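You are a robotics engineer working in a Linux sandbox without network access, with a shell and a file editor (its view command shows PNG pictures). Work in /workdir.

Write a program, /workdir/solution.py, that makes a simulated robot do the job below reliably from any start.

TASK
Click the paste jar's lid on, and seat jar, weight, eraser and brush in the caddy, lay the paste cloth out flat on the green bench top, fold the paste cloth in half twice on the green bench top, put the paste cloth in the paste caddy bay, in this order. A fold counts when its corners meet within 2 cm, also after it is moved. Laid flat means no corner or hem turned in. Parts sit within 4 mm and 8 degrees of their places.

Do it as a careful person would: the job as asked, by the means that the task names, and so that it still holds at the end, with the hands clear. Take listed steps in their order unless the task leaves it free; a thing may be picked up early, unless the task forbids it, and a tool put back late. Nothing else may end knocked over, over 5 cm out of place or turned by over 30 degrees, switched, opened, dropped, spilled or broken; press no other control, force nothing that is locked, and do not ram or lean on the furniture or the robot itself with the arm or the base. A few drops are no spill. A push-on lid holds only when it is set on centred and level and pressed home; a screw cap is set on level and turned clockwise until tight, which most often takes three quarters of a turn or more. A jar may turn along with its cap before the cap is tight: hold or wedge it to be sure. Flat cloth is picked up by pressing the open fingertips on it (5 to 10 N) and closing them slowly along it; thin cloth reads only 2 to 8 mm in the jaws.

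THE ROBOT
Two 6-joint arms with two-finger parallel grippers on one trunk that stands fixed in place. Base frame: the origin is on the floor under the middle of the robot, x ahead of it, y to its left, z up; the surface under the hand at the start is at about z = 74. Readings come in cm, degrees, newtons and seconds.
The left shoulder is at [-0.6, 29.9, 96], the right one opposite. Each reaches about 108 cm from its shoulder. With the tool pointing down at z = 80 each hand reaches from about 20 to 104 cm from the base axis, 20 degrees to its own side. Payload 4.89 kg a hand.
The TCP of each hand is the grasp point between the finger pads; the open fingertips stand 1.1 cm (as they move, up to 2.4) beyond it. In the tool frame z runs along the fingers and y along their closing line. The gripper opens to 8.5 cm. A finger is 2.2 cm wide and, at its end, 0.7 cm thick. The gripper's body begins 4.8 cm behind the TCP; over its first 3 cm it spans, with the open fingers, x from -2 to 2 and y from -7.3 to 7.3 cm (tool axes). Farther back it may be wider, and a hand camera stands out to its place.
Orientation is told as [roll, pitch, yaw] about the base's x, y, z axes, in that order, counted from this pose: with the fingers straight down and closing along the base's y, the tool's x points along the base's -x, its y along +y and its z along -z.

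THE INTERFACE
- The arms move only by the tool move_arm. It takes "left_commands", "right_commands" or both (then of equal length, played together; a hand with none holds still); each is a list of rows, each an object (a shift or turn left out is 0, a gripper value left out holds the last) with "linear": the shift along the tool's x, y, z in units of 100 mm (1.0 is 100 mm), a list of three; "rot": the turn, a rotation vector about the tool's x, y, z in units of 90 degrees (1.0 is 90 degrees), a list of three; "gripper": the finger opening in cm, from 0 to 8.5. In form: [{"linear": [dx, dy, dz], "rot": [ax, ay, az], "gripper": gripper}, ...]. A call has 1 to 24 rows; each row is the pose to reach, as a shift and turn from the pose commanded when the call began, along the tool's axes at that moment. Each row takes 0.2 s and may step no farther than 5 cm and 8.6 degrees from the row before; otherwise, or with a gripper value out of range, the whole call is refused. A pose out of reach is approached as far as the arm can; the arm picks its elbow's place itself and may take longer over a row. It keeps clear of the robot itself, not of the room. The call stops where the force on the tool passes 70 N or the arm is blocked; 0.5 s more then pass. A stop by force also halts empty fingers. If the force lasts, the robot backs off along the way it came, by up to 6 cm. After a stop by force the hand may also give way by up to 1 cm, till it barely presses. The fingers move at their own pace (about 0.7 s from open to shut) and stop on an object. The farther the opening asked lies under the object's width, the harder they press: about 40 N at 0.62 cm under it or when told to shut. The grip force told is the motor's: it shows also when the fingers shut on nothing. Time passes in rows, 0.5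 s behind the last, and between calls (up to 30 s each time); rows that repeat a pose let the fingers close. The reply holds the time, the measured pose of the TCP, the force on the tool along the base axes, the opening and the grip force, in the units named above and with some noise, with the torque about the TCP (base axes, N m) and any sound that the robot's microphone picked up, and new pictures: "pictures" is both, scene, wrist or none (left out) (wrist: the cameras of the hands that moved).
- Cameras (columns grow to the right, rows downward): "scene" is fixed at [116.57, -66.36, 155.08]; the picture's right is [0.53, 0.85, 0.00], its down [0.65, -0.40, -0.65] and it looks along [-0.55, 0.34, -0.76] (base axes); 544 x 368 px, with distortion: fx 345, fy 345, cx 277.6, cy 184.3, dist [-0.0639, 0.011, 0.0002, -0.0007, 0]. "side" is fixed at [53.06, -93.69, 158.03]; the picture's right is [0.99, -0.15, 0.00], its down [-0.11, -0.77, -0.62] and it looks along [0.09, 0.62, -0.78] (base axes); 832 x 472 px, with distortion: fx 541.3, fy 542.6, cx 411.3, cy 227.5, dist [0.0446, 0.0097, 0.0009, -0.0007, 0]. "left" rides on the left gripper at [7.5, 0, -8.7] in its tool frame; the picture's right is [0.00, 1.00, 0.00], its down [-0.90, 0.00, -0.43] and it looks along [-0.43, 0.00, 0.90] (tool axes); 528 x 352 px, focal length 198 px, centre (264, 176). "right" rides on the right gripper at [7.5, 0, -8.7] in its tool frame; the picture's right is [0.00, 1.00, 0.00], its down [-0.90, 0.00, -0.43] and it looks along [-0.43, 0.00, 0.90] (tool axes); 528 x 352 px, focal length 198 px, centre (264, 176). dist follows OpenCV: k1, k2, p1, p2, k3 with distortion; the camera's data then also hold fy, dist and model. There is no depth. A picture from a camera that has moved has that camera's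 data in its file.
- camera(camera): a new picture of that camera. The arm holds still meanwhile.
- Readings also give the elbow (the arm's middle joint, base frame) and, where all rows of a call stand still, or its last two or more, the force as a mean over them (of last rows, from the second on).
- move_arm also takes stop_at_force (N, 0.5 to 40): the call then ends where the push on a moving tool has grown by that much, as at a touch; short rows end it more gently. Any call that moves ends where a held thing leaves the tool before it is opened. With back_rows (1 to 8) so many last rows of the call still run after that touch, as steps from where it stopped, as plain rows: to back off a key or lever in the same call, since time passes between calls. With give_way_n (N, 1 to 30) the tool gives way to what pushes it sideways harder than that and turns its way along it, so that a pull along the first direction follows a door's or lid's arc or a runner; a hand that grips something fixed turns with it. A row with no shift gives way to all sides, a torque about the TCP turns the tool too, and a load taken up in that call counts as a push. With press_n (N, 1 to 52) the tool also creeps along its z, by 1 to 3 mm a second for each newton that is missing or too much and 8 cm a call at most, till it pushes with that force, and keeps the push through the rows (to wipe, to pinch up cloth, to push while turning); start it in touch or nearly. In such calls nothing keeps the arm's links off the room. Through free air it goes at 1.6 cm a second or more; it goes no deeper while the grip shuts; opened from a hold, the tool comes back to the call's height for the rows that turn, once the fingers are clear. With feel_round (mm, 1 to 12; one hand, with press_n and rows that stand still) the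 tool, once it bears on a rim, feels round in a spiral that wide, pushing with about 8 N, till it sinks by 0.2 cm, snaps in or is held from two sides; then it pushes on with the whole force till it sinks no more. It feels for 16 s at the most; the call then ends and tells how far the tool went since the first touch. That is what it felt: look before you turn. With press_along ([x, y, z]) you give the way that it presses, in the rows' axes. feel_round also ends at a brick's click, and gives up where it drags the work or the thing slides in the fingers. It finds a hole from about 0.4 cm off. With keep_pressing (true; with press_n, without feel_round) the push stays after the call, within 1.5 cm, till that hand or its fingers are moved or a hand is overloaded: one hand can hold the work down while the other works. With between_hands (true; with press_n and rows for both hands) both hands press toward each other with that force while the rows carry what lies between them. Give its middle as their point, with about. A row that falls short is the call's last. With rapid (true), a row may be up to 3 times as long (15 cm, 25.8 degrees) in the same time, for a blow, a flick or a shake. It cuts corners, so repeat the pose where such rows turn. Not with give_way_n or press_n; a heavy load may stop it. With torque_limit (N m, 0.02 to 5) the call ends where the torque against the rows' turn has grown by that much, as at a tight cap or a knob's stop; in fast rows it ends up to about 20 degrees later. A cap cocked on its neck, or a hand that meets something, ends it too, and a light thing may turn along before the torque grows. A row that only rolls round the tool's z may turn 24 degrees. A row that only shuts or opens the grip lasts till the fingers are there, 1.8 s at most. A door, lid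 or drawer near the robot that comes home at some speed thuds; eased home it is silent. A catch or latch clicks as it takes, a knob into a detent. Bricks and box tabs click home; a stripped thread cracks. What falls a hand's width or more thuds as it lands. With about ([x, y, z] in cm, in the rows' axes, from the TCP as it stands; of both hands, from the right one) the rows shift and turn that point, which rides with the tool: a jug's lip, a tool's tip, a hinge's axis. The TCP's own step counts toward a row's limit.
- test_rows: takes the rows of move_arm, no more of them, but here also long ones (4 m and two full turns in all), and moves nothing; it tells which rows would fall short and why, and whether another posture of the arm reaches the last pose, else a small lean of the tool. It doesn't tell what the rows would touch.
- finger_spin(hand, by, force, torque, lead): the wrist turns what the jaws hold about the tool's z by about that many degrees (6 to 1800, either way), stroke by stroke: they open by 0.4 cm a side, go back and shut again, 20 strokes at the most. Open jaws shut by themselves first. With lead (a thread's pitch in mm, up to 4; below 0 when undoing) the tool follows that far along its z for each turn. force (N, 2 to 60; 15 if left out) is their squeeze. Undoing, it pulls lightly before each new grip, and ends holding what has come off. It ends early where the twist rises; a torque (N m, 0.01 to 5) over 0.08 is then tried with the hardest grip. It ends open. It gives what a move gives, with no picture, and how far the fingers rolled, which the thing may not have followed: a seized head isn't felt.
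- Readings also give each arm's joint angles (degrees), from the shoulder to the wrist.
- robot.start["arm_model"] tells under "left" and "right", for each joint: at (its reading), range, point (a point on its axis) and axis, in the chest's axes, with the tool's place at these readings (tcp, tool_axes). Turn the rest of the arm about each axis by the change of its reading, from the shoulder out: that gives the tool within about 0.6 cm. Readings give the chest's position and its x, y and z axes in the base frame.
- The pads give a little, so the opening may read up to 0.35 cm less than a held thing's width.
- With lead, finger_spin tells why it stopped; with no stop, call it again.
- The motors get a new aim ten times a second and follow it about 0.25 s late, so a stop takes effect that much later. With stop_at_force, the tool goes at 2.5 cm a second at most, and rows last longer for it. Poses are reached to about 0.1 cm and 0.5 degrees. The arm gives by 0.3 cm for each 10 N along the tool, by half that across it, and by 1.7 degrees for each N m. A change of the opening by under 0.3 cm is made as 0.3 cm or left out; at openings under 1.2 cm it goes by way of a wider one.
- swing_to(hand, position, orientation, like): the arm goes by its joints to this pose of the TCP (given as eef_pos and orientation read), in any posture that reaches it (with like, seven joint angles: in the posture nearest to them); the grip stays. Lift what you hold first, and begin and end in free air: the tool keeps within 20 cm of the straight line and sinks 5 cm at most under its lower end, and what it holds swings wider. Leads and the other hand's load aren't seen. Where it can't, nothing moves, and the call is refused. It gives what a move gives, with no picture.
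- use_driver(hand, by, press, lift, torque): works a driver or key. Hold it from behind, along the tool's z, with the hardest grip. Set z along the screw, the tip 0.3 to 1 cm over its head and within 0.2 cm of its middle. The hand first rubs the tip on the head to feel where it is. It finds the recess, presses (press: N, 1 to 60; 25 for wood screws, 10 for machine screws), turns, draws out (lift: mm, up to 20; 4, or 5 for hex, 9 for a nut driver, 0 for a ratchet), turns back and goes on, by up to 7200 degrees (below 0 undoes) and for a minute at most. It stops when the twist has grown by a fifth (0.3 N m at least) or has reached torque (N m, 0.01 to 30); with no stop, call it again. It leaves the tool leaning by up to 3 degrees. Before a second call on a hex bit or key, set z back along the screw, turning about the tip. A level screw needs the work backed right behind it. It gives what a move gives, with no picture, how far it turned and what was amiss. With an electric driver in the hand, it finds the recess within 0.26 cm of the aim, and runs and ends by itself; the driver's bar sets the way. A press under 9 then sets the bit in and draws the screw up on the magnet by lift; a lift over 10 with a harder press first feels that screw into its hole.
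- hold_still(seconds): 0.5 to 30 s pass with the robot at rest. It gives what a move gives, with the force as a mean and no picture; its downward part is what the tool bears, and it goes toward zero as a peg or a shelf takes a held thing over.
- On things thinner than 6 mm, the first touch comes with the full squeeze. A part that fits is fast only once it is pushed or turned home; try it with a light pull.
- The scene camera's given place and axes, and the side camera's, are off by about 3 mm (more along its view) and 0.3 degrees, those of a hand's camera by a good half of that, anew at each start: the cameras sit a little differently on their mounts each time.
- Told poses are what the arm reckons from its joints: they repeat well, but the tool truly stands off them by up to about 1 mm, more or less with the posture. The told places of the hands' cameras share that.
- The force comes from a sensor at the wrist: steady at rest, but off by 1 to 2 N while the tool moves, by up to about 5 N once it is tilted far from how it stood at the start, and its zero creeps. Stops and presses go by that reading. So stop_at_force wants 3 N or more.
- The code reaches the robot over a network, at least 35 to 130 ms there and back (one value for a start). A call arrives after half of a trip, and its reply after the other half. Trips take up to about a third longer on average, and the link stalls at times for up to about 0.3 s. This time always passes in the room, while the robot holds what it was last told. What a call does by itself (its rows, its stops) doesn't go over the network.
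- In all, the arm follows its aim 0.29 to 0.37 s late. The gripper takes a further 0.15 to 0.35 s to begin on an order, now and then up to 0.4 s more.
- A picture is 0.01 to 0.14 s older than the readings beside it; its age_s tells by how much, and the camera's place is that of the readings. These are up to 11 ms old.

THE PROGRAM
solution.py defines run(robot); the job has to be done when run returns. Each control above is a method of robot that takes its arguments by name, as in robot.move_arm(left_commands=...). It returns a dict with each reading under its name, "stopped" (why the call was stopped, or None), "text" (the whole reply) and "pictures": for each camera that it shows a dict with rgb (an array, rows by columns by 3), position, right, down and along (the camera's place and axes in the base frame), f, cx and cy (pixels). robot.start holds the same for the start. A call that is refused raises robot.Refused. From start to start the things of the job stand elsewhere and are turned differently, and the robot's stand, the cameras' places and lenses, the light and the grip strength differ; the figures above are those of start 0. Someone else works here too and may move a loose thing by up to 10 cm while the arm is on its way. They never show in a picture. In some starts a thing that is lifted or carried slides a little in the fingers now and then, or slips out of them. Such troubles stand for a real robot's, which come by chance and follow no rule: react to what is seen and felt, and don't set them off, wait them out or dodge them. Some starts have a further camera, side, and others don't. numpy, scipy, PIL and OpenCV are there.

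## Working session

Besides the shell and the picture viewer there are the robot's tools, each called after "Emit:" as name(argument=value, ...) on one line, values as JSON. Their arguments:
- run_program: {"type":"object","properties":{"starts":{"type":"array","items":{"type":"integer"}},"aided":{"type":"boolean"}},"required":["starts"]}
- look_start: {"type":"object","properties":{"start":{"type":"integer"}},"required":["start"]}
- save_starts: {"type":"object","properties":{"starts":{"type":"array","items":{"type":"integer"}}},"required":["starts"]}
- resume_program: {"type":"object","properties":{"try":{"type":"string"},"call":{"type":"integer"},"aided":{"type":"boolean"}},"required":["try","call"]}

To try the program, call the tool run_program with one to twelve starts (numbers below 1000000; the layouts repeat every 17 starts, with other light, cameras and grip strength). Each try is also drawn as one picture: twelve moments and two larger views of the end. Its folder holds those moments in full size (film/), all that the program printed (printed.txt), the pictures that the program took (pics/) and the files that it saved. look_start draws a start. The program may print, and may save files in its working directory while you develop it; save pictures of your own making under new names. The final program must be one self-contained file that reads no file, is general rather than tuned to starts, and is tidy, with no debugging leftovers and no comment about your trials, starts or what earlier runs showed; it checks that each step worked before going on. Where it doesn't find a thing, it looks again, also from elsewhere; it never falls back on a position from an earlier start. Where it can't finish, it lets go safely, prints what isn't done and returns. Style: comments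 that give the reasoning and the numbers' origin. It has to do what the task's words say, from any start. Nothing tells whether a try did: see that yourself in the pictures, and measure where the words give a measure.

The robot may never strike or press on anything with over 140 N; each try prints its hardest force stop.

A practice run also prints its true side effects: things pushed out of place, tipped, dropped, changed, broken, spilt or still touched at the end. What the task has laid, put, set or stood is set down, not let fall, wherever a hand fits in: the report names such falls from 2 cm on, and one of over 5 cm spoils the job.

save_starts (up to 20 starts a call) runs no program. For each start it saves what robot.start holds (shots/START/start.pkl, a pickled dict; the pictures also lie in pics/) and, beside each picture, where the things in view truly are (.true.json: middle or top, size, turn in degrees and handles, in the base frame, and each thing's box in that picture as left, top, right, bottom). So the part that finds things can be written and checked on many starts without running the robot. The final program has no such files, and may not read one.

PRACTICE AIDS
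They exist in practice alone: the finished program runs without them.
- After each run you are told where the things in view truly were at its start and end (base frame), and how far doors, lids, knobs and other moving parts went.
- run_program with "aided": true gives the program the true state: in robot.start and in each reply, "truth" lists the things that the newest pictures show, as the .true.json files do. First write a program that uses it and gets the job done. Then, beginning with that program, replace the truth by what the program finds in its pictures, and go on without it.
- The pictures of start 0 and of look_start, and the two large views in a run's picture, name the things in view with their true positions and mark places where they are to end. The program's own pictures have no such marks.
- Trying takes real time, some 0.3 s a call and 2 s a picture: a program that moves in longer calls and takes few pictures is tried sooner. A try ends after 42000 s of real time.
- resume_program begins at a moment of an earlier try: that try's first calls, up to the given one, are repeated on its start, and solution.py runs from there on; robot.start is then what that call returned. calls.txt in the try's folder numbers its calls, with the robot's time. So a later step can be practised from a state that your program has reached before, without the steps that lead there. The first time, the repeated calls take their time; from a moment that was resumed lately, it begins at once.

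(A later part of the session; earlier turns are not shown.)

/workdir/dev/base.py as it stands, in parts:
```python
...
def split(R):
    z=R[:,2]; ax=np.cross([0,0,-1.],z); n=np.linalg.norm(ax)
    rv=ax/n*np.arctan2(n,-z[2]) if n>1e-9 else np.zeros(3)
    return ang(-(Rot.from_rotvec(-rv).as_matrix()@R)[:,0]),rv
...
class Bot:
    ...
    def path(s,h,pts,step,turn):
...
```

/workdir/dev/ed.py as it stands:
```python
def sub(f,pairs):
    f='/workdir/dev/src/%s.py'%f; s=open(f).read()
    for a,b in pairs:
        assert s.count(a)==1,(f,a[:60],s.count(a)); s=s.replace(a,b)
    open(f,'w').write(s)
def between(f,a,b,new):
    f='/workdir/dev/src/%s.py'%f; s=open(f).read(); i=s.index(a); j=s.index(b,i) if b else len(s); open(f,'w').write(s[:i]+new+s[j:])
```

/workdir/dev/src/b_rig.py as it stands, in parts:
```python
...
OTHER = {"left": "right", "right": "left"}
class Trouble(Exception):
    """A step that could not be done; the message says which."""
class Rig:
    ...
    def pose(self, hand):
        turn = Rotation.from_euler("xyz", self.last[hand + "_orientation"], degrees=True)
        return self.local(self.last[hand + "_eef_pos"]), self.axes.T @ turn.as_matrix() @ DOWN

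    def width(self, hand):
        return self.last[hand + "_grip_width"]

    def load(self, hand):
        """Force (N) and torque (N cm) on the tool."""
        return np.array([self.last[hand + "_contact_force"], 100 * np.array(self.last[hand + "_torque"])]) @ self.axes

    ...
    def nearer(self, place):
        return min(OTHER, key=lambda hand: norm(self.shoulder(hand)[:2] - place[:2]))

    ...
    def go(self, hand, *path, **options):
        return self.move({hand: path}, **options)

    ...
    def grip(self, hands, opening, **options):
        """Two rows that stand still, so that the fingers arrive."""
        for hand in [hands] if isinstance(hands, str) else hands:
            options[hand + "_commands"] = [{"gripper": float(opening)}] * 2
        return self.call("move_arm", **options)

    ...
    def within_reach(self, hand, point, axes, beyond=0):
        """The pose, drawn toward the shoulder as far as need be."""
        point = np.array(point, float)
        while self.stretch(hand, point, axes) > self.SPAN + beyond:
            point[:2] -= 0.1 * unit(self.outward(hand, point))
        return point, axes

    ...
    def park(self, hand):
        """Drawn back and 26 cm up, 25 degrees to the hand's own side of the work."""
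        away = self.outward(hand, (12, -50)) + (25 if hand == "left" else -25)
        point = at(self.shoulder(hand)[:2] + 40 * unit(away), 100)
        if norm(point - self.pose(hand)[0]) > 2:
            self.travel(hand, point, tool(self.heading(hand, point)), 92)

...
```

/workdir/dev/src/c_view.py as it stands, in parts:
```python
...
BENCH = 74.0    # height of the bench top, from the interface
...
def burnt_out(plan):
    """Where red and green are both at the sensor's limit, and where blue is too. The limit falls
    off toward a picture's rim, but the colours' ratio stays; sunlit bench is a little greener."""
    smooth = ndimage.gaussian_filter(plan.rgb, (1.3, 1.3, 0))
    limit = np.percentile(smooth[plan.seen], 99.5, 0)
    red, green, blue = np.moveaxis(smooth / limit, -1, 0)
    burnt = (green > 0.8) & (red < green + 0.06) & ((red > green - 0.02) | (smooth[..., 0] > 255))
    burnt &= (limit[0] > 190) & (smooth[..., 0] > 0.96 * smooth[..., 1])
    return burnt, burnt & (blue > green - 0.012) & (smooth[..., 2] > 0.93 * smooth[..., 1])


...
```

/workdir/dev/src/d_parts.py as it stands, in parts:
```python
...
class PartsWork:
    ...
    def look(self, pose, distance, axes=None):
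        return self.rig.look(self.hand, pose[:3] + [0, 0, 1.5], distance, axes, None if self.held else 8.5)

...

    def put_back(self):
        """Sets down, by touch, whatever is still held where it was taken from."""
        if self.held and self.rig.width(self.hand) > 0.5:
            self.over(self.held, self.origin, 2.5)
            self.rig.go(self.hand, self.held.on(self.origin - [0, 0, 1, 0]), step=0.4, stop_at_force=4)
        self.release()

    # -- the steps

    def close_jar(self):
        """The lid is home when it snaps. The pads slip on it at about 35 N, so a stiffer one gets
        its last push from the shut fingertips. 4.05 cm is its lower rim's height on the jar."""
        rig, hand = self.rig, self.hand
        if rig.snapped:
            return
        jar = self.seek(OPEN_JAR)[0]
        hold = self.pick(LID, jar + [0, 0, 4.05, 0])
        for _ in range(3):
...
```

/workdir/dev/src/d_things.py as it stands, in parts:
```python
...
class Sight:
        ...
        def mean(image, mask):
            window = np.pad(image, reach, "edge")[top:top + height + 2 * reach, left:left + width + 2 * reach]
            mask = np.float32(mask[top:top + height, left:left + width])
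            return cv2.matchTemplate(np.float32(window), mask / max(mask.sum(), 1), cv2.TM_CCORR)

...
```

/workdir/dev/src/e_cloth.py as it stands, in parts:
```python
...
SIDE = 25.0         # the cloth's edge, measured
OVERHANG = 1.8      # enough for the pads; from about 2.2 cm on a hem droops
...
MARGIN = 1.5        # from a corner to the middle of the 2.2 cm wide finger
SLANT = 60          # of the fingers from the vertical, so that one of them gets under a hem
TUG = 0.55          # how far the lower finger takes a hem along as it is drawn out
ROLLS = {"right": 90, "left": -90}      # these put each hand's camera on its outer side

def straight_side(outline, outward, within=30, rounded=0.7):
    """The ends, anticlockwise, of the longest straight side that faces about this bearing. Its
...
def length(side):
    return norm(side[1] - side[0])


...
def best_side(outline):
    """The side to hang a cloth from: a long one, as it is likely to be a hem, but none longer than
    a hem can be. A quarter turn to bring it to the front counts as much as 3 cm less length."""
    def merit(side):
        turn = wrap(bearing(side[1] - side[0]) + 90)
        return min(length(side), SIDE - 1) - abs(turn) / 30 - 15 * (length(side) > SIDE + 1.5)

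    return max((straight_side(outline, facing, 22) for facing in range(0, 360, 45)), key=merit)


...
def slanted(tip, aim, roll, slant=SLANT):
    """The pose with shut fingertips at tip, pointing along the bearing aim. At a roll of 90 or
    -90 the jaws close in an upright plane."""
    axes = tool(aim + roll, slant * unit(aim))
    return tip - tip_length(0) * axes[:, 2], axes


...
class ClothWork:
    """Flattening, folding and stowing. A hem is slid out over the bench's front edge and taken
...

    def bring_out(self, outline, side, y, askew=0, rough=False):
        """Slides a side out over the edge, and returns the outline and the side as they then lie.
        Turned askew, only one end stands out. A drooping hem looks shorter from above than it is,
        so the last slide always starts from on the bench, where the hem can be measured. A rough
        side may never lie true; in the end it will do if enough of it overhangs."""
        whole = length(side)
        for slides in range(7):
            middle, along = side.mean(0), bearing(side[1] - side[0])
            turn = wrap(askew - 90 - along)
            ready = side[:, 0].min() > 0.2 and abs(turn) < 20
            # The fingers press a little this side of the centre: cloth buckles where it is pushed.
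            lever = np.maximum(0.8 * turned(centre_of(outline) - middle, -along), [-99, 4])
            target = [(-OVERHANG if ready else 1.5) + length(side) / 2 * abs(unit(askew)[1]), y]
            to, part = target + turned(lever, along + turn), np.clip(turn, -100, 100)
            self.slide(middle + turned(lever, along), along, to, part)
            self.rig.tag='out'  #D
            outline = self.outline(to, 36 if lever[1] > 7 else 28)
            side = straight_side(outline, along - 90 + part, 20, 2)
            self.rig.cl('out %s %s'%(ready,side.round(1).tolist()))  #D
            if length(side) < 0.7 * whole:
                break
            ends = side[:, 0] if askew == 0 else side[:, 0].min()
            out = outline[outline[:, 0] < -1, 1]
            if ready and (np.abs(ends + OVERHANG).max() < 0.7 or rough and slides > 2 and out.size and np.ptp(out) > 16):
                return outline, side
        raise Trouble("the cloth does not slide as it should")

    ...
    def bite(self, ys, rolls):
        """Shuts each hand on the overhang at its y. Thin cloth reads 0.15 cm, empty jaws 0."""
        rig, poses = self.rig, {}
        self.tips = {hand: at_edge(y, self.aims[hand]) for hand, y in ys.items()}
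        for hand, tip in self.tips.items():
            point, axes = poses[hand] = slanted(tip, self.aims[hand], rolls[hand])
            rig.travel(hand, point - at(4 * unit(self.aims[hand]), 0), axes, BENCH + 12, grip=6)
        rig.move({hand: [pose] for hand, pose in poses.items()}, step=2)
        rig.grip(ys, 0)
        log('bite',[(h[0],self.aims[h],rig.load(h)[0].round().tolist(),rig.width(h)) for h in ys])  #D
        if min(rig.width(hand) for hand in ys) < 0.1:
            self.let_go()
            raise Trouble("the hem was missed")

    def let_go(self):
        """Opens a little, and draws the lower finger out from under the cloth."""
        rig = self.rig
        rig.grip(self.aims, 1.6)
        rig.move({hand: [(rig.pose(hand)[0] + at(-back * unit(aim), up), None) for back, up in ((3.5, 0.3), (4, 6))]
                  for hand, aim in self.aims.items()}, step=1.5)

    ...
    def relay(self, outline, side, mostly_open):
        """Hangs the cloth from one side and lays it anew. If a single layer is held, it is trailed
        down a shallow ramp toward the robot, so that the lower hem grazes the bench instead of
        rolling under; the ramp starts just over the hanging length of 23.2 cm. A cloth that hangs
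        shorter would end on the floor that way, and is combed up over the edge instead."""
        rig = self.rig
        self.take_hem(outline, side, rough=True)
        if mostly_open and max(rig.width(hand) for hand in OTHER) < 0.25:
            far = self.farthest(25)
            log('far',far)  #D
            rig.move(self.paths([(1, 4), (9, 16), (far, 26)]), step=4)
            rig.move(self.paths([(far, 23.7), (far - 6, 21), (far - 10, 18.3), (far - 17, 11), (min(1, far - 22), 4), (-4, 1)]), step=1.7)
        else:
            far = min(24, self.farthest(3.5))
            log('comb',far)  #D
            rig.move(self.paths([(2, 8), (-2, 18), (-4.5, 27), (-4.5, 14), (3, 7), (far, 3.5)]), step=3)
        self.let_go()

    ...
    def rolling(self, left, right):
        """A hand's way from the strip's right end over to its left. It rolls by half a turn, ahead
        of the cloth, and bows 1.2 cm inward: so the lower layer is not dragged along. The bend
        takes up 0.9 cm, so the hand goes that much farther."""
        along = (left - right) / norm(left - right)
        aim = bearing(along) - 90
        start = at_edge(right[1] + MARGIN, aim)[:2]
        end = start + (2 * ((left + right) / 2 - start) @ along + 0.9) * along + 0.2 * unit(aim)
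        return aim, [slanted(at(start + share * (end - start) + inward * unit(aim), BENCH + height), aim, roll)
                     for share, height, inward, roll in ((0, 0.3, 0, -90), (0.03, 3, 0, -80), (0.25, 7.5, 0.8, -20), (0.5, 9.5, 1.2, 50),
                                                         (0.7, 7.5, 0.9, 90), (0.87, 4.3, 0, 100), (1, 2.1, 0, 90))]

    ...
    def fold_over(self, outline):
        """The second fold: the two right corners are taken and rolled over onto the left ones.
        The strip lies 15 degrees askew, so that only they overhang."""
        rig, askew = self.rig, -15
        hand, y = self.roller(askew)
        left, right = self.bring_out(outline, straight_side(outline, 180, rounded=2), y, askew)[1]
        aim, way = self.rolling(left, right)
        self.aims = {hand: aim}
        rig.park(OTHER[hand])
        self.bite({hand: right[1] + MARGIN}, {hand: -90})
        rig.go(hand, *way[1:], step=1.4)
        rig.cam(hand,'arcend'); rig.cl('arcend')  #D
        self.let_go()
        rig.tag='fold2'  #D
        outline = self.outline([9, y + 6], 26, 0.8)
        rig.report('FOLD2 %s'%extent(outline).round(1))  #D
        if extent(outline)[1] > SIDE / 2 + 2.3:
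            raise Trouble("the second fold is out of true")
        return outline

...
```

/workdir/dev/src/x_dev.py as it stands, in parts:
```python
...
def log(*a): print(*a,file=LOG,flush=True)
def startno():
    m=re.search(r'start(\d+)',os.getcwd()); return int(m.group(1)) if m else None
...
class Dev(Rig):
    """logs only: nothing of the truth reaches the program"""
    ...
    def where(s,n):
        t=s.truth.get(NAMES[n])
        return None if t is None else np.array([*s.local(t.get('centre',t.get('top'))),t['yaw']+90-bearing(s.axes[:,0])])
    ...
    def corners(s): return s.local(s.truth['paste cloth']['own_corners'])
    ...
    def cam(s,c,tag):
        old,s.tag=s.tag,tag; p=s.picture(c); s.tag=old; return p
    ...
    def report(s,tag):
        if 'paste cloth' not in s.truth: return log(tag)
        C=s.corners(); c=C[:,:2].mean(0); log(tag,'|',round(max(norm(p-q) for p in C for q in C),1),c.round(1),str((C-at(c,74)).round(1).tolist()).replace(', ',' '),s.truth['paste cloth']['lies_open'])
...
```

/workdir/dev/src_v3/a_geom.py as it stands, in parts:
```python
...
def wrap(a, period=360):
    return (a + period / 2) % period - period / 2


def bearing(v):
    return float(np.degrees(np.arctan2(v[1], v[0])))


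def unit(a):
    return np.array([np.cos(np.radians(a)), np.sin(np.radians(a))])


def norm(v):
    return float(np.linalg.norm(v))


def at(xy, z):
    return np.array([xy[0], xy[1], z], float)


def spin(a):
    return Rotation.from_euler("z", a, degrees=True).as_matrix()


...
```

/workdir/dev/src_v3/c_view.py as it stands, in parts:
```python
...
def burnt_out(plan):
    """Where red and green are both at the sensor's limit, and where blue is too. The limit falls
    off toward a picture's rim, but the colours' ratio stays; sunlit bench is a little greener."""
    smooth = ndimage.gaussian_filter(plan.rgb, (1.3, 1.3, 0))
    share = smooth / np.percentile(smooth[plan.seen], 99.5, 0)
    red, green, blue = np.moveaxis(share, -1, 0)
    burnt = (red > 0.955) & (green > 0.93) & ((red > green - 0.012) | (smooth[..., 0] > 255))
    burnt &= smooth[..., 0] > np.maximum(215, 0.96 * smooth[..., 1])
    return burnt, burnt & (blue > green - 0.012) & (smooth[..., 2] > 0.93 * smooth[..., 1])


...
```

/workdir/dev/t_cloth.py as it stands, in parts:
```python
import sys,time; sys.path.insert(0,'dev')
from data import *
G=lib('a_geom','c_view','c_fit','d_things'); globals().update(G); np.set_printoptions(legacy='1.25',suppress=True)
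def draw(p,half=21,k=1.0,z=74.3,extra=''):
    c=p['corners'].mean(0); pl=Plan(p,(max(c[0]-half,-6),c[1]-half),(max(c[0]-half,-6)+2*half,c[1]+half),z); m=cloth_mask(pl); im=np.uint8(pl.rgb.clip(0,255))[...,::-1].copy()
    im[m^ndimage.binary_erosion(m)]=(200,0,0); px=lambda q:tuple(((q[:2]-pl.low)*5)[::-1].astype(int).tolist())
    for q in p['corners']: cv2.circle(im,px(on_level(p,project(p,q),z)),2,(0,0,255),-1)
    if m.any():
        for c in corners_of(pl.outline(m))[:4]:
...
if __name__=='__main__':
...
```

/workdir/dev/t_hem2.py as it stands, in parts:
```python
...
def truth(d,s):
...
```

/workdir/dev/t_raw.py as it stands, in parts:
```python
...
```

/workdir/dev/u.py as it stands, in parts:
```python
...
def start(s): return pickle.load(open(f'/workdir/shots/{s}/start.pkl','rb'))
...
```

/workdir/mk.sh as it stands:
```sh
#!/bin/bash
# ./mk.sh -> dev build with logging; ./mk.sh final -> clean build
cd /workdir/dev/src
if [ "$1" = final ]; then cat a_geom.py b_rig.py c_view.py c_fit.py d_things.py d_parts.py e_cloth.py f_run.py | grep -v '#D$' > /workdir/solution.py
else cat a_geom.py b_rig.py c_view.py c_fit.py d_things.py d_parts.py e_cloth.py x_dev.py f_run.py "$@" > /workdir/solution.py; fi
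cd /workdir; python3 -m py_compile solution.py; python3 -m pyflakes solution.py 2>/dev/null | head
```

View /workdir/dev/m1.png

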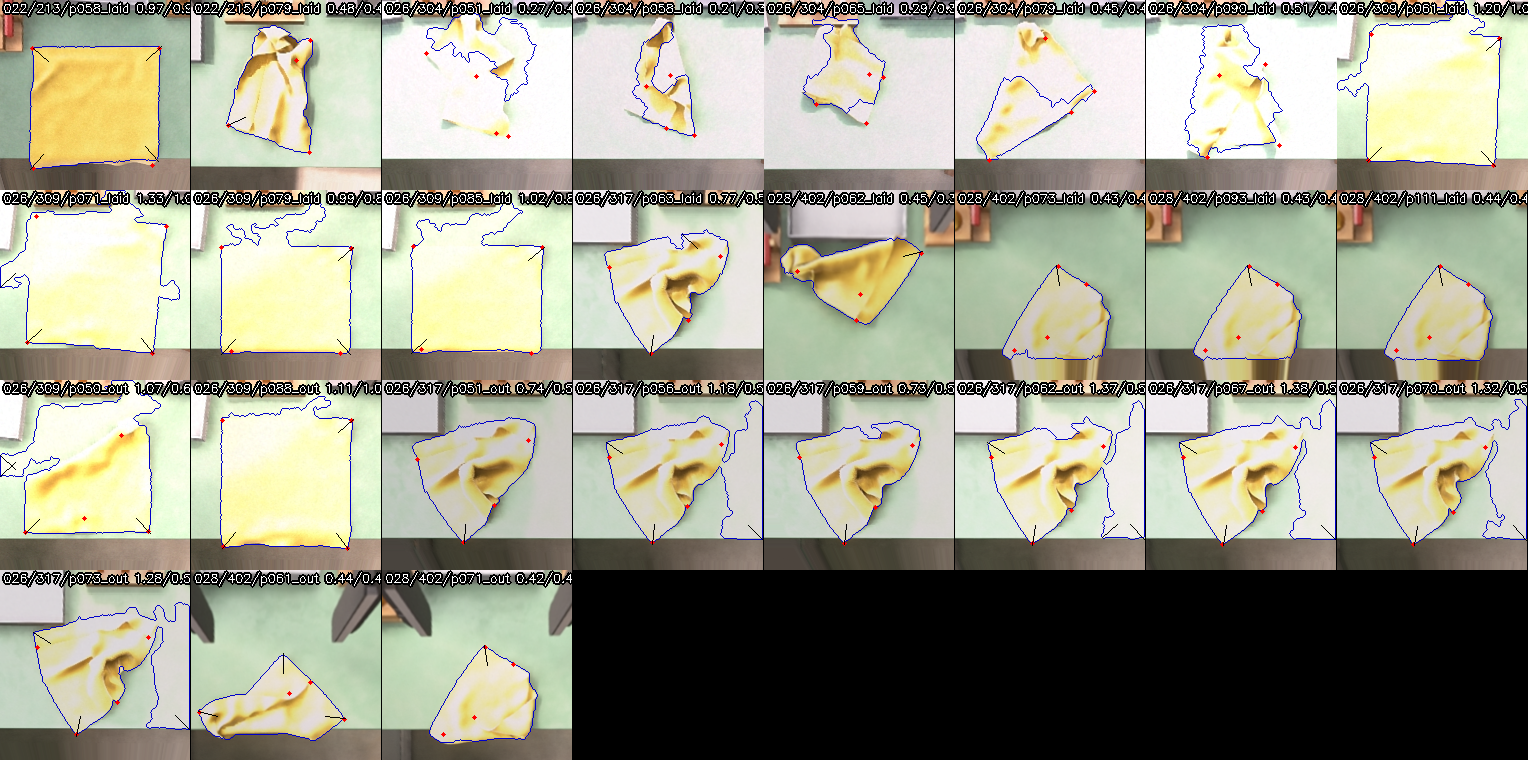

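```bash
cd /workdir; cat > /tmp/e1.py <<'E'
import sys; sys.path.insert(0,'dev')
from ed import *
sub('c_view',[('(red > green - 0.02) | (smooth[..., 0] > 255)','(red > green - 0.012) | (smooth[..., 0] > 255)'),
('''    """Where red and green are both at the sensor's limit, and where blue is too. The limit falls
    off toward a picture's rim, but the colours' ratio stays; sunlit bench is a little greener."""''',
'''    """Where red and green are both at the sensor's limit, and where blue is too. The limit falls
    off by a fifth toward a picture's rim, but the colours' ratio stays; sunlit bench is greener."""''')])
E
python3 /tmp/e1.py; python3 dev/t_mask.py 021,022,026,028 save; for s in 400 401 404 405 406 407 408 410; do echo == $s; grep -h 'FOLD\|OVER\|BAY\|^bite\|TROUBLE' runs/028_start$s/log.txt | tail -8 | cut -c1-200; done; python3 dev/t_fold.py 028
```

```text
848 bad 66 {'021/15': 1, '022/215': 2, '026/213': 1, '026/304': 21, '026/309': 7, '026/317': 24, '028/402': 8, '028/403': 1, '028/409': 1}
== 400
bite [('r', -30, [-2.0, -1.0, -1.0], 0.16), ('l', -15.0, [-2.0, 1.0, 2.0], 0.16)]
bite [('r', -30, [-1.0, -1.0, 4.0], 0.19), ('l', -15.0, [-3.0, 0.0, 3.0], 0.19)]
FOLD1 [13.3 26.2] | [[4.1 -22.6 0.6] [3.6 -22.6 0.4] [3.4 -48.3 0.1] [3.2 -48.2 0.2]] 0.53 1.2
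bite [('l', -14.90103588426993, [-2.0, 0.0, 5.0], 0.24)]
FOLD2 [12.8 14.3] | 1.6 [  5.6 -14.7] [[0.9 -0.2 0.3] [0.3 -0.0 0.1] [-0.5 0.3 0.5] [-0.7 -0.1 0.1]] 0.26
OVER [ -1.5 -13.9] | 1.8 [ -0.6 -13.8] [[0.8 0.4 0.3] [0.4 0.3 0.1] [-0.7 -0.3 0.7] [-0.5 -0.4 0.1]] 0.27
bite [('r', 15, [-2.0, -4.0, 3.0], 0.24)]
BAY [array([13.3, 14.2]), array([1.6, 0.9])] | 5.1 [29.3  6.1] [[1.3 1.1 0.9] [2.5 1.0 1.1] [-1.9 -0.8 1.0] [-2.0 -1.3 0.9]] 0.22
== 401
bite [('r', 0, [-1.0, 5.0, 0.0], 0.16), ('l', 0.0, [-0.0, -0.0, 2.0], 0.19)]
bite [('r', 0, [-1.0, 4.0, 1.0], 0.16), ('l', 0.0, [-0.0, -0.0, 0.0], 0.16)]
FOLD1 [13.3 26.8] | [[3.0 -47.8 0.1] [3.2 -22.6 0.1] [3.7 -22.5 0.3] [3.6 -48.2 0.3]] 0.51 1.5
bite [('l', -15.481201652717417, [0.0, -1.0, 3.0], 0.24)]
FOLD2 [13.2 14. ] | 1.4 [  6.1 -22. ] [[-0.5 -0.4 0.5] [0.1 0.4 0.1] [0.6 0.4 0.2] [-0.1 -0.4 0.4]] 0.27
OVER [ -1.7 -20.8] | 1.3 [ -0.9 -21.4] [[-0.3 -0.6 0.5] [-0.1 0.3 0.1] [0.3 0.6 0.2] [0.1 -0.4 0.4]] 0.27
bite [('l', 15, [1.0, 1.0, 5.0], 0.32)]
BAY [array([14. , 14.2]), array([1.6, 1.6])] | 1.6 [26.9  4.4] [[0.7 0.6 1.2] [-0.8 -0.1 1.0] [-0.3 -0.0 1.3] [0.3 -0.4 1.8]] 0.23
== 404
bite [('r', -25, [-1.0, 2.0, -1.0], 0.11), ('l', -12.5, [-1.0, -0.0, 1.0], 0.15)]
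bite [('r', -25, [-0.0, 1.0, 1.0], 0.15), ('l', -12.5, [-1.0, 0.0, 1.0], 0.15)]
FOLD1 [13.1 26.4] | [[3.1 -22.4 0.1] [3.4 -48.0 0.1] [3.6 -48.0 0.2] [3.4 -22.6 0.3]] 0.51 1.1
bite [('l', -14.681000283750535, [-1.0, -0.0, 2.0], 0.24)]
FOLD2 [13.2 13.8] | 0.6 [  5.7 -17.6] [[-0.1 0.3 0.1] [-0.1 -0.2 0.5] [-0.1 -0.2 0.3] [0.3 0.0 0.3]] 0.27
OVER [ -1.7 -16.8] | 0.7 [ -1.3 -17.3] [[-0.2 0.2 0.1] [-0.0 -0.3 0.6] [-0.0 -0.1 0.3] [0.2 0.2 0.2]] 0.27
bite [('r', 15, [0.0, 0.0, 3.0], 0.4)]
BAY [array([13.8, 14.2]), array([1.1, 1.6])] | 1.8 [26.4  4.6] [[-1.0 -0.2 1.8] [0.7 0.2 2.4] [0.6 0.2 2.0] [-0.4 -0.2 2.1]] 0.22
== 405
bite [('r', -40, [4.0, -5.0, 8.0], 0.16), ('l', -40, [-1.0, 1.0, 4.0], 0.16)]
bite [('r', -40, [5.0, -5.0, 8.0], 0.16), ('l', -20.0, [-1.0, 1.0, 5.0], 0.16)]
FOLD1 [13.2 26.2] | [[3.5 -23.4 0.3] [3.3 -23.4 0.2] [3.8 -49.0 0.1] [3.8 -49.0 0.3]] 0.51 1.2
bite [('l', -15.05853704398504, [-1.0, 2.0, 7.0], 0.23)]
FOLD2 [13.2 13.7] | 0.8 [  5.9 -10.5] [[0.4 -0.0 0.3] [0.2 0.1 0.1] [-0.2 -0.0 0.8] [-0.3 -0.0 0.3]] 0.27
OVER [-1.8 -9.6] | 1.2 [-1.1 -9.8] [[0.4 0.3 0.3] [0.1 0.3 0.1] [-0.3 -0.4 0.9] [-0.1 -0.1 0.3]] 0.27
bite [('r', 15, [6.0, -3.0, 7.0], 0.36)]
BAY [array([ 8. , 14.5]), array([2. , 2.3])] | 0.8 [27.2  4.4] [[0.2 0.1 3.1] [-0.1 0.1 2.9] [-0.1 -0.1 3.7] [-0.0 -0.1 3.2]] 0.14
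== 406
bite [('r', 0, [1.0, 1.0, 4.0], 0.16), ('l', 0.0, [-1.0, -4.0, -3.0], 0.16)]
bite [('r', 0, [0.0, 1.0, 3.0], 0.16), ('l', 0.0, [-1.0, -5.0, -3.0], 0.16)]
FOLD1 [13.1 26.4] | [[2.8 -21.8 0.1] [3.3 -47.3 0.1] [3.4 -47.5 0.2] [3.4 -21.7 0.5]] 0.53 1.3
bite [('l', -14.928435366369953, [-0.0, -4.0, -1.0], 0.24)]
FOLD2 [13.6 13.9] | 0.8 [  5.5 -21.2] [[-0.1 -0.0 0.1] [-0.1 -0.0 0.5] [-0.2 0.2 0.3] [0.5 -0.2 0.3]] 0.26
OVER [ -1.7 -20.1] | 1.0 [ -0.9 -20.6] [[0.0 -0.1 0.1] [-0.0 0.0 0.4] [-0.5 0.0 0.2] [0.5 0.1 0.2]] 0.26
bite [('l', 15, [0.0, -5.0, 2.0], 0.4)]
BAY [array([12.3, 14.2]), array([1.6, 1. ])] | 1.3 [26.5  5.1] [[-0.6 -0.3 1.0] [0.5 0.2 1.5] [-0.1 0.2 1.3] [0.2 -0.0 1.2]] 0.2
== 407
bite [('r', -25, [1.0, 2.0, 6.0], 0.2), ('l', -12.5, [-0.0, 0.0, 4.0], 0.2)]
bite [('r', -25, [1.0, 2.0, 5.0], 0.2), ('l', -12.5, [0.0, 1.0, 4.0], 0.2)]
FOLD1 [13.2 26.6] | [[4.0 -22.9 0.3] [3.8 -48.5 0.2] [2.9 -48.1 0.1] [3.3 -22.8 0.1]] 0.51 1.4
bite [('l', -14.706449913162857, [-1.0, 1.0, 2.0], 0.23)]
FOLD2 [13.3 14.1] | 0.9 [  5.9 -18.5] [[0.3 0.1 0.3] [0.3 -0.2 0.4] [-0.5 -0.2 0.4] [-0.2 0.3 0.1]] 0.27
OVER [ -1.7 -17.6] | 1.1 [ -1.1 -18. ] [[0.2 0.3 0.2] [0.3 0.1 0.4] [-0.2 -0.5 0.5] [-0.2 0.1 -0.5]] 0.27
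bite [('r', 15, [5.0, 4.0, 4.0], 0.4)]
BAY [array([ 9.4, 14.8]), array([1.6, 1.5])] | 1.2 [26.7  4.7] [[0.1 0.3 2.3] [0.4 0.0 2.6] [-0.1 -0.2 2.9] [-0.4 -0.1 1.7]] 0.16
== 408
bite [('r', -45, [-1.0, 1.0, 1.0], 0.15), ('l', -22.5, [-0.0, -0.0, 5.0], 0.2)]
bite [('r', -40, [-0.0, 2.0, 0.0], 0.2), ('l', -40, [1.0, -1.0, 4.0], 0.2)]
FOLD1 [13.3 26.3] | [[4.7 -48.8 0.1] [3.7 -23.5 0.5] [5.6 -23.5 0.7] [4.4 -48.6 0.2]] 0.51 1.9
bite [('l', -15.64561773427313, [1.0, 0.0, 4.0], 0.24)]
FOLD2 [13.2 13.8] | 1.1 [  5.8 -10.1] [[-0.2 0.1 0.3] [0.2 0.3 0.1] [0.5 -0.3 0.3] [-0.5 -0.1 0.1]] 0.28
OVER [-1.8 -9.1] | 1.3 [-0.8 -9.5] [[-0.4 -0.4 0.5] [0.1 0.4 0.1] [0.6 0.2 0.2] [-0.3 -0.3 0.2]] 0.28
bite [('r', 15, [1.0, 3.0, 5.0], 0.4)]
BAY [array([ 7.7, 14.6]), array([1.5, 1.5])] | 1.0 [27.3  4.8] [[-0.2 -0.4 2.3] [0.1 0.4 1.8] [0.2 0.2 2.1] [-0.1 -0.2 2.1]] 0.14
== 410
bite [('r', 0, [-2.0, -1.0, 0.0], 0.16), ('l', 0.0, [1.0, -3.0, -1.0], 0.16)]
bite [('r', 0, [-2.0, -1.0, -1.0], 0.16), ('l', 0.0, [2.0, -3.0, -2.0], 0.16)]
FOLD1 [13.2 26.3] | [[4.2 -48.1 0.4] [3.0 -22.6 0.2] [2.6 -23.0 0.2] [3.8 -48.1 0.1]] 0.52 1.2
bite [('l', -15.064539575310121, [2.0, -3.0, 2.0], 0.29)]
FOLD2 [13.3 13.9] | 1.4 [  5.8 -21.4] [[-0.2 -0.1 1.1] [0.5 0.2 0.2] [-0.1 0.0 0.1] [-0.2 -0.2 1.3]] 0.27
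OVER [ -1.6 -20.2] | 0.8 [ -1.  -20.8] [[-0.1 -0.1 0.2] [0.1 0.4 0.1] [-0.1 0.0 0.0] [0.0 -0.3 0.4]] 0.27
bite [('l', 15, [4.0, -2.0, 2.0], 0.39)]
BAY [array([13.6, 14.7]), array([1.1, 0.8])] | 2.0 [26.9  5.5] [[0.6 0.2 1.6] [-0.7 -0.1 1.3] [-0.9 -0.4 1.3] [0.9 0.2 1.8]] 0.25
400 F1 r,l: held [0.1 0.1] [1.  0.2] laid [-0.2  0.1] [0.5 0. ] [13.3 26.2] 
     F2 l 0.24 x0 [-1.5 -1.4] lower moved [0.5 1.2] held [-0.5 -0.1] laid [-1.2 -0.1] [12.8 14.3]  1.6
401 F1 r,l: held [ 1.1 -0.4] [0.9 0.1] laid [ 0.6 -0.4] [0.5 0.1] [13.3 26.8] 
     F2 l 0.24 x0 [-0.9 -1.5] lower moved [0.6 1.7] held [-0.2 -0.9] laid [-0.4 -0.9] [13.2 14. ]  1.4
404 F1 r,l: held [ 1.1 -0.2] [ 1.1 -0.2] laid [1. 0.] [0.3 0. ] [13.2 26.8] 
     F2 l 0.15 x0 [-0.4 -1.3] lower moved [0.5 1. ] held [ 2.9 -5.4] laid [ 2.7 -6.6] [13.2 15.1]  13.7
404 F1 r,l: held [ 0.5 -0.1] [ 1.  -0.2] laid [0.2 0. ] [ 0.3 -0.2] [13.1 26.4] 
     F2 l 0.24 x0 [-1.3 -1.5] lower moved [0.2 1.9] held [ 0.  -0.5] laid [-0.1 -0.4] [13.2 13.8]  0.6
405 F1 r,l: held [0.4 0. ] [ 0.6 -0.1] laid [0. 0.] [0.2 0. ] [13.2 26.2] 
     F2 l 0.23 x0 [-1.7 -1.5] lower moved [0.7 1.7] held [-0.4 -0.2] laid [-0.5 -0.2] [13.2 13.7]  0.8
406 F1 r,l: held [ 0.7 -0.3] [0.9 0. ] laid [ 0.1 -0.2] [0.6 0.1] [13.1 26.4] 
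     F2 l 0.24 x0 [-1.7 -1.7] lower moved [0.3 1.1] held [-0.2  0. ] laid [-0.4  0.1] [13.6 13.9]  0.8
407 F1 r,l: held [ 1.  -0.4] [1.1 0.3] laid [ 0.9 -0.4] [ 0.7 -0.1] [13.2 26.6] 
     F2 l 0.23 x0 [-0.5 -1.4] lower moved [0.5 1.1] held [ 0.  -0.5] laid [-0.  -0.4] [13.3 14.1]  0.9
408 F1 r,l: held [0.  0.2] [4.4 0.1] laid [-0.3  0.2] [1.9 0. ] [13.3 26.3] 
     F2 l 0.24 x0 [-1.7 -1.5] lower moved [0.2 1.4] held [-0.2 -0.4] laid [-0.7 -0.2] [13.2 13.8]  1.1
409 F1 r,l: held [0.2 0.8] [ 0.8 -0.3] laid [-0.2  0.6] [ 0.4 -0.3] [13.3 26.1] 
     F2 l 0.29 x0 [-1.5 -1.5] lower moved [0.5 1.3] held [-0.4 -0.4] laid [-1.1 -0.5] [12.9 14.5]  2.0
410 F1 r,l: held [2.  0.2] [1.2 0.4] laid [1.1 0.1] [0.9 0.1] [12.  26.6] 
410 F1 r,l: held [0.9 0.2] [0.9 0.5] laid [0.4 0. ] [0.4 0.4] [13.2 26.3] 
     F2 l 0.29 x0 [-1.5 -1.8] lower moved [0.3 1.6] held [-0.4 -0.5] laid [-0.3 -0.3] [13.3 13.9]  1.4
```

```bash
cd /workdir; for s in 401 404 405 406 407 408 410; do echo $s $(grep END runs/028_start$s/log.txt); done; tail -32 runs/028_start405/calls.txt | cut -c1-120; cat dev/e6.py | head -30; grep -h 'cam \|frame' runs/028_start405/log.txt
```

```text
401 END 547.3 calls 316 real 2543
404 END 821.0 calls 438 real 3965
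405 END 523.3 calls 325 real 2242
406 END 634.6 calls 367 real 3023
407 END 945.1 calls 509 real 4501
408 END 593.2 calls 351 real 2692
410 END 978.8 calls 589 real 4830
306 467.8 s camera
307 471.8 s move_arm
308 474.4 s move_arm
309 475.6 s move_arm
310 477.6 s move_arm
311 480.7 s move_arm
312 483.3 s move_arm
313 487.3 s move_arm
314 488.8 s move_arm
315 491.0 s move_arm
316 494.4 s move_arm
317 494.4 s camera
318 494.5 s camera
319 497.3 s move_arm
320 497.4 s camera
321 497.5 s camera
322 501.5 s move_arm
323 502.9 s move_arm
324 504.3 s move_arm
325 506.1 s move_arm
326 507.7 s move_arm
327 509.2 s move_arm
328 510.4 s move_arm
329 513.8 s move_arm
330 514.8 s move_arm
331 514.8 s camera
332 514.9 s camera
333 518.7 s move_arm
334 518.7 s camera
335 523.3 s move_arm
336 523.4 s camera
337 523.5 s camera
X=np.array([1.,0]); Y=np.array([0,1.])
def report(b,tag):
    C=b.corners(); c=C[:,:2].mean(0); log(tag,round(max(norm(p[:2]-q[:2]) for p in C for q in C),1),(C-at(c,74)).round(1).tolist(),b.truth['paste cloth']['lies_open'])
def watch(b):
    b.travel('left',np.array([-19,-30,85.]),tool(-90,[0,-35]),92,grip=8.5,fast=True)
def middle(b,w=6,dy=0,force=9,tilt=45,extra=1):
    h='right'; C=b.corners()[:,:2]; u=C[[0,1]].mean(0)-C[[2,3]].mean(0); u/=norm(u); m=C.mean(0)+(6-dy)*turned(u,-90); yaw=bearing(u)+90
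    if not pinch(b,h,m,yaw,w,74.4,force,R=tool(yaw),fast=False): raise Abort('miss')
    L=12.5-w/2; P=lambda s,z,t=0:tippose(at(m+s*u,74.2+z),tool(yaw,t*u))
    b.go(h,P(0,5),step=2); b.cam('left','a'); b.cl()
    b.go(h,P(3,L+extra),step=2); b.cam('left','b'); b.cl()
    b.go(h,P(1,L-.5,tilt*.2),P(-2,L-3,tilt*.5),P(-6,3,tilt),P(-7.5,1.3,tilt),step=1.5); b.cam('left','c'); b.cl()
    b.grip(h,2.5); p,R=b.pose(h); b.go(h,(p-5*R[:,2],None),step=1.5); b.look(h,m-3*u,'fold2',z=88); report(b,'FOLD2')
def slide(b,h,m,by,force=4,yaw=90):
    b.travel(h,at(m,77.2),tool(yaw),82,grip=8.5); b.shift(h,[0,0,-3],step=1,stop_at_force=3)
    b.shift(h,at(by,0),step=1,press_n=force); b.shift(h,[0,0,6]); b.cl('slid')
def edge(b,dy=2,theta=60,over=3.0,peak=8,end=0):
    h='right'; C=b.corners()[:,:2]; m=C.mean(0)-6*Y; slide(b,h,m,[-31-over-C[[2,3],0].mean(),0])
    y=b.corners()[[2,3],1].mean()-dy; R=lambda t:tool(90,t*X); T=lambda x,z,t,y=y:(np.array([x,y,74+z])-2.4*R(t)[:,2],R(t))
    p,r=T(-31.7,.3,theta); b.travel(h,p-5*r[:,2],r,86,grip=6); b.go(h,(p,r),step=1.5,stop_at_force=6); b.grip(h,0); b.st(h,'edge')
    far=b.corners()[[0,1]].mean(0); g=over-.7; mid=far[0]-12.5
    b.go(h,T(-30.8,3,theta*.7),T(mid-3,peak-1,theta*.2),T(mid,peak,0),step=1.5); b.cam('left','c'); b.cl()
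    b.go(h,T(mid+4,peak-2,end/2),T(mid+6.5,4,end),step=1.5); b.cam('right','x'); b.cl()
    far=b.corners()[[0,1]].mean(0); b.go(h,T(far[0]-g+.5,1.6,end,far[1]-dy),step=1); b.cam('left','e'); b.cl()
    b.grip(h,3); p,r=b.pose(h); b.go(h,(p+[3.5,0,0],None),(p+[4,0,7],None),step=1.5); b.park('left'); b.look(h,far[:2]-[6,6],'fold2',z=88); report(b,'FOLD2')
def bay(b,over=3.6,off=1.5,tilt=40):
    h='right'; c=b.corners()[:,:2].mean(0); d=unit(45); m=c-(8.3-off)*d; yaw=-45
    b.travel(h,at(m,78.5),tool(yaw),83,grip=8.5); b.shift(h,[0,0,-4],step=1,stop_at_force=3); z=b.pose(h)[0][2]
    e=np.array([-31-over+8.3-off,m[1]]); b.go(h,(at([-21.5,m[1]],z),tool(yaw+20)),(at([-21.5,m[1]],z),tool(yaw+135)),step=1,turn=4,press_n=4)
    b.cam(h,'x'); report(b,'turned'); c=b.corners()[:,:2].mean(0); b.shift(h,[-31-over-c[0],0,0],step=1,press_n=4); b.shift(h,[0,0,6]); b.look(h,[-24,m[1]],'fold2',z=88); report(b,'over'); b.park(h)
cam right [ 0.03  0.06 -0.21  0.09 -0.06 -0.03]
frame [-0.02 -0.81] 0.05 [-84.  -2.] [-24. -61.]
```

```bash
cd /workdir; cp -r dev/src dev/src_v4; cat > /tmp/e1.py <<'E'
import sys; sys.path.insert(0,'dev')
from ed import *
sub('e_cloth',[
('''TUG = 0.55          # how far the lower finger takes a hem along as it is drawn out
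''','''TUG = 0.15          # how far, on balance, the fingers take a hem along as they are drawn out
THICKER_THAN_ONE, THICKER_THAN_TWO = 0.215, 0.305   # in the jaws, one layer reads 0.16, two 0.25, four 0.38
'''),
('''    """The side to hang a cloth from: a long one, as it is likely to be a hem, but none longer than
    a hem can be. A quarter turn to bring it to the front counts as much as 3 cm less length."""
    def merit(side):
        turn = wrap(bearing(side[1] - side[0]) + 90)
        return min(length(side), SIDE - 1) - abs(turn) / 30 - 15 * (length(side) > SIDE + 1.5)
''','''    """The side to hang a cloth from: a long one, as it is likely to be a hem, but none longer than
    a hem can be. One of the full length is best, as nothing can be turned in at its ends. A
    quarter turn to bring it to the front counts as much as 2 cm less length."""
    def merit(side):
        long, turn = length(side), wrap(bearing(side[1] - side[0]) + 90)
        return min(long, SIDE - 1) + 2 * (long > SIDE - 0.7) - 15 * (long > SIDE + 2) - abs(turn) / 45
'''),
('askew=0, rough=False):\n        """Slides a side out','askew=0, rough=False, overhang=OVERHANG):\n        """Slides a side out'),
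('target = [(-OVERHANG if ready else 1.5)','target = [(-overhang if ready else 1.5)'),
('outline = self.outline(to, 36 if lever[1] > 7 else 28)','outline = self.outline(to, 28 if askew else 36)'),
('np.abs(ends + OVERHANG).max() < 0.7','np.abs(ends + overhang).max() < 0.7'),
('''        """Shuts each hand on the overhang at its y. Thin cloth reads 0.15 cm, empty jaws 0."""''',
 '''        """Shuts each hand on the overhang at its y. Empty jaws read 0."""'''),
('''    def let_go(self):
        """Opens a little, and draws the lower finger out from under the cloth."""
        rig = self.rig
        rig.grip(self.aims, 1.6)
''','''    def let_go(self, opening=1.6):
        """Opens, and draws the lower finger out from under the cloth."""
        rig = self.rig
        rig.grip(self.aims, opening)
'''),
('''            self.let_go()
            raise Trouble("the hem was missed")''','''            self.let_go(6)
            raise Trouble("the hem was missed")'''),
('for hand in OTHER) < 0.25:','for hand in OTHER) < THICKER_THAN_ONE:'),
('''    # -- the steps

    def farthest''','''    def take_corner(self, hand, roll, outline, side, y, askew, thickness):
        """Takes all the layers at the one end of a side that stands out when it lies askew. If the
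        jaws read too little, a layer lies further in, and the corner is brought further out."""
        for overhang in (OVERHANG, OVERHANG + 0.8):
            outline, side = self.bring_out(outline, side, y, askew, overhang=overhang)
            self.rig.report('OVER %s'%side.round(1).tolist())  #D
            self.aims = {hand: bearing(side[0] - side[1]) - 90}
            self.rig.park(OTHER[hand])
            self.bite({hand: side[0, 1] - MARGIN if askew > 0 else side[1, 1] + MARGIN}, {hand: roll})
            if self.rig.width(hand) > thickness:
                return side
            self.let_go(6)
        raise Trouble("a layer stays out of the fingers")

    # -- the steps

    def farthest'''),
('''        left, right = self.bring_out(outline, straight_side(outline, 180, rounded=2), y, askew)[1]
        aim, way = self.rolling(left, right)
        self.aims = {hand: aim}
        rig.park(OTHER[hand])
        self.bite({hand: right[1] + MARGIN}, {hand: -90})
        rig.go(hand, *way[1:], step=1.4)
''','''        side = self.take_corner(hand, -90, outline, straight_side(outline, 180, rounded=2), y, askew, THICKER_THAN_ONE)
        rig.go(hand, *self.rolling(*side)[1][1:], step=1.4)
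'''),
('takes up 0.9 cm, so','takes up 1.2 cm, so'),('@ along + 0.9) * along','@ along + 1.2) * along'),
])
E
python3 /tmp/e1.py; cat > dev/e_stow.py <<'E'

def resumed(robot,src,pk):
    q=pickle.load(open('/workdir/runs/%s/%s'%(src,pk),'rb'))
    st0=pickle.load(open('/workdir/shots/300/start.pkl','rb'))
    if 'arm_model' not in robot.start: robot.start['arm_model']=st0['arm_model']
    rig=Dev(robot); rig.origin,rig.axes=np.array(q['frame'][0]),spin(q['frame'][1]); rig.truth={**q['truth'],**rig.truth}
    for l in open('/workdir/runs/%s/log.txt'%src):
        if l.startswith('cam '): rig.camera_errors[l.split()[1]]=np.array(l[l.index('[')+1:l.index(']')].split(),float)
    return rig
def run(robot):
    src='028_start%d'%startno()
    rig=resumed(robot,src,sorted(os.path.basename(f) for f in glob.glob('/workdir/runs/%s/p*_out.pkl'%src))[-1])
    caddy=rig.where('caddy'); caddy[2]=BENCH; self=ClothWork(rig,rig.nearer(caddy),caddy); hand=self.hand; bay=caddy[:2]
    stack=np.array([l for l in open('/workdir/runs/%s/log.txt'%src) if l.startswith('OVER')][-1].split('[')[1].split(']')[0].split(),float)
    def rep(t): rig.cam(hand,t); rig.report(t); C=rig.corners(); print(t,round(max(norm(p-q) for p in C for q in C),1),C.mean(0).round(1),(C-C.mean(0)).round(1).tolist(),rig.truth['paste cloth']['lies_open'],rig.load(hand)[0].round())
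    try:
        rep('over'); rig.park(OTHER[hand]); self.aims={hand:15}; self.bite({hand:stack[1]-MARGIN},ROLLS); rep('bit')
        def way(origin, aim, steps, along=None):
            return [slanted(at(origin + x * unit(aim if along is None else along), BENCH + height), aim, ROLLS[hand], slant) for x, height, slant in steps]
        rig.go(hand, *way(self.tips[hand][:2], 15, [(1, 4, 55), (5, 12, 45), (10, 20, 40)]), step=2)
        end=bay+V['end']; S=V['slant']
        ramp=[rig.within_reach(hand,*p,1) for p in way(end,0,[(d,h,s) for d,h,s in V['ramp']],-45)]
        rig.go(hand,ramp[0],step=3.5); rep('hang')
        rig.go(hand,*ramp[1:],step=1.5); rep('down')
        rig.grip(hand,V['open']); rep('open')
        point=rig.pose(hand)[0]; rig.go(hand,*[(point+b,None) for b in V['back']],step=1.5)
        rig.tag='bay'; rig.look(hand, at(bay, BENCH), 30); rep('BAY')
    except Exception:
        import traceback; print(traceback.format_exc())
V=dict(end=[-4.2,4.6],slant=40,ramp=[(14.5,20,40),(14.5,16.8,40),(10.5,14.7,40),(8,12.9,40),(3.3,8,42),(0.6,3.6,45),(0,2.5,45)],open=1.4,back=[[-1.5,0,0.7],[-3.2,0,2.5],[-4,0,7]])
E
./mk.sh ../e_stow.py; python3 - <<'E'
import pickle; s=pickle.load(open('/workdir/shots/300/start.pkl','rb')); print(s.keys())
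E
```

```text
dict_keys(['stopped', 'text', 'time', 'left_eef_pos', 'left_orientation', 'left_contact_force', 'left_torque', 'left_grip_width', 'left_gripper_force', 'left_joint angles', 'left_elbow', 'right_eef_pos', 'right_orientation', 'right_contact_force', 'right_torque', 'right_grip_width', 'right_gripper_force', 'right_joint angles', 'right_elbow', 'chest position', 'chest axes', 'pictures', 'arm_model'])
```

Emit:
resume_program(try="028_start405", call=306, aided=true)

```text
start 405: the program ran to its end; ended at 497 s after 21 calls; force stops 0; side effects: rinse tray was pushed out of place; picture: runs/029_start405/film.png
truly, at the start (base frame, cm): paste jar middle [58.2, -46.9, 76.4], turned -7.0 degrees; brass weight middle [62.4, -30.0, 76.1], turned 18.0 degrees; eraser middle [66.0, -37.4, 75.4], turned -73.0 degrees; paste brush middle [81.1, -20.5, 74.6], turned 120.0 degrees; jar lid middle [71.3, -19.4, 74.6], turned 39.0 degrees; paste cloth middle [64.8, -65.1, 76.0], its own corners [[61.7, -59.6, 74.5], [53.5, -66.4, 74.5], [59.9, -73.1, 74.5], [73.9, -66.6, 74.5]], 39% lying open; green bench top top [59.4, -79.2, 74.0], turned -135.0 degrees; paste caddy bay top [88.5, -38.8, 74.8], turned -135.0 degrees; letter k block middle [51.3, -75.6, 76.0], turned -135.0 degrees; drip tray middle [64.0, -65.6, 74.9], turned -134.0 degrees; letter m block middle [47.9, -79.0, 76.0], turned -135.0 degrees; second right window handle middle [89.4, -0.5, 117.7], turned to 0.0 degrees (shut 0.0, open 90.0); letter o block middle [54.7, -79.0, 76.0], turned -135.0 degrees; letter r block middle [51.3, -82.4, 76.0], turned -135.0 degrees; type spacer middle [44.5, -82.4, 75.8], turned -135.0 degrees; type board middle [51.3, -82.4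, 74.6], turned -135.0 degrees
truly, at the end (base frame, cm): paste jar middle [83.6, -53.4, 77.2], turned -1.0 degrees; brass weight middle [73.5, -43.4, 76.9], turned 31.0 degrees; eraser middle [78.4, -48.4, 76.2], turned -135.0 degrees; paste brush middle [75.0, -52.1, 76.8], turned -135.0 degrees; jar lid middle [83.6, -53.4, 79.5], turned 56.0 degrees; paste cloth middle [88.6, -38.8, 75.8], its own corners [[91.0, -31.2, 75.1], [91.0, -30.7, 74.9], [90.8, -31.0, 75.7], [91.1, -31.1, 75.2]], 24% lying open; green bench top top [59.4, -79.2, 74.0], turned -135.0 degrees; paste caddy bay top [88.5, -38.8, 74.8], turned -135.0 degrees; paste caddy middle [84.9, -42.4, 75.7], turned -135.0 degrees; drip tray middle [68.2, -70.0, 74.9], turned -135.0 degrees; second right window handle middle [89.4, -0.5, 117.7], turned to 0.0 degrees (shut 0.0, open 90.0)
truly, parts that move: second right window handle turns from 0 (shut) to 90 (open) degrees: 0 at the start, 0 to 0 on the way, 0 at the end
over 1.2 [-1.1 -9.8 74.4] [[0.4, 0.3, -0.1], [0.1, 0.3, -0.3], [-0.3, -0.4, 0.5], [-0.1, -0.1, -0.1]] 0.27 [-0.  0. -0.]
bit 1.0 [-1.  -9.8 74.8] [[0.3, 0.2, -0.2], [0.2, 0.2, -0.2], [-0.3, -0.4, 0.2], [-0.1, -0.1, 0.1]] 0.28 [ 6. -2.  8.]
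hang 1.3 [37.7 -5.3 94.4] [[0.3, 0.1, -0.4], [0.1, 0.2, -0.2], [-0.4, -0.3, 0.6], [-0.1, -0.0, 0.2]] 0.12 [ 3. -2.  1.]
down 1.2 [27.3  5.  77. ] [[0.3, 0.1, -0.4], [0.2, 0.2, -0.2], [-0.4, -0.3, 0.5], [-0.1, -0.1, 0.1]] 0.23 [ 4. -3.  1.]
open 0.9 [27.7  5.8 75.7] [[0.2, -0.1, -0.2], [-0.2, 0.1, -0.3], [-0.1, -0.1, 0.6], [0.1, 0.1, -0.0]] 0.24 [ 4. -3.  1.]
BAY 0.9 [28.2  6.5 75.2] [[0.2, -0.1, -0.1], [-0.2, 0.2, -0.3], [-0.1, -0.1, 0.5], [0.2, 0.0, -0.0]] 0.24 [ 0. -0. -0.]
```

```bash
cd /workdir; ls runs | tail -3; ls runs/029_start405; K=1 N=3 python3 dev/t_raw.py 029 hang,down,open,bay,BAY; grep -c take_corner dev/src/e_cloth.py
```

```text
028_start410
028_start411
029_start405
calls.txt
film
film.png
log.txt
p001_over.pkl
p002_bit.pkl
p003_hang.pkl
p004_down.pkl
p005_open.pkl
p006_bay.pkl
p007_BAY.pkl
pics
printed.txt
solution.py
2
```

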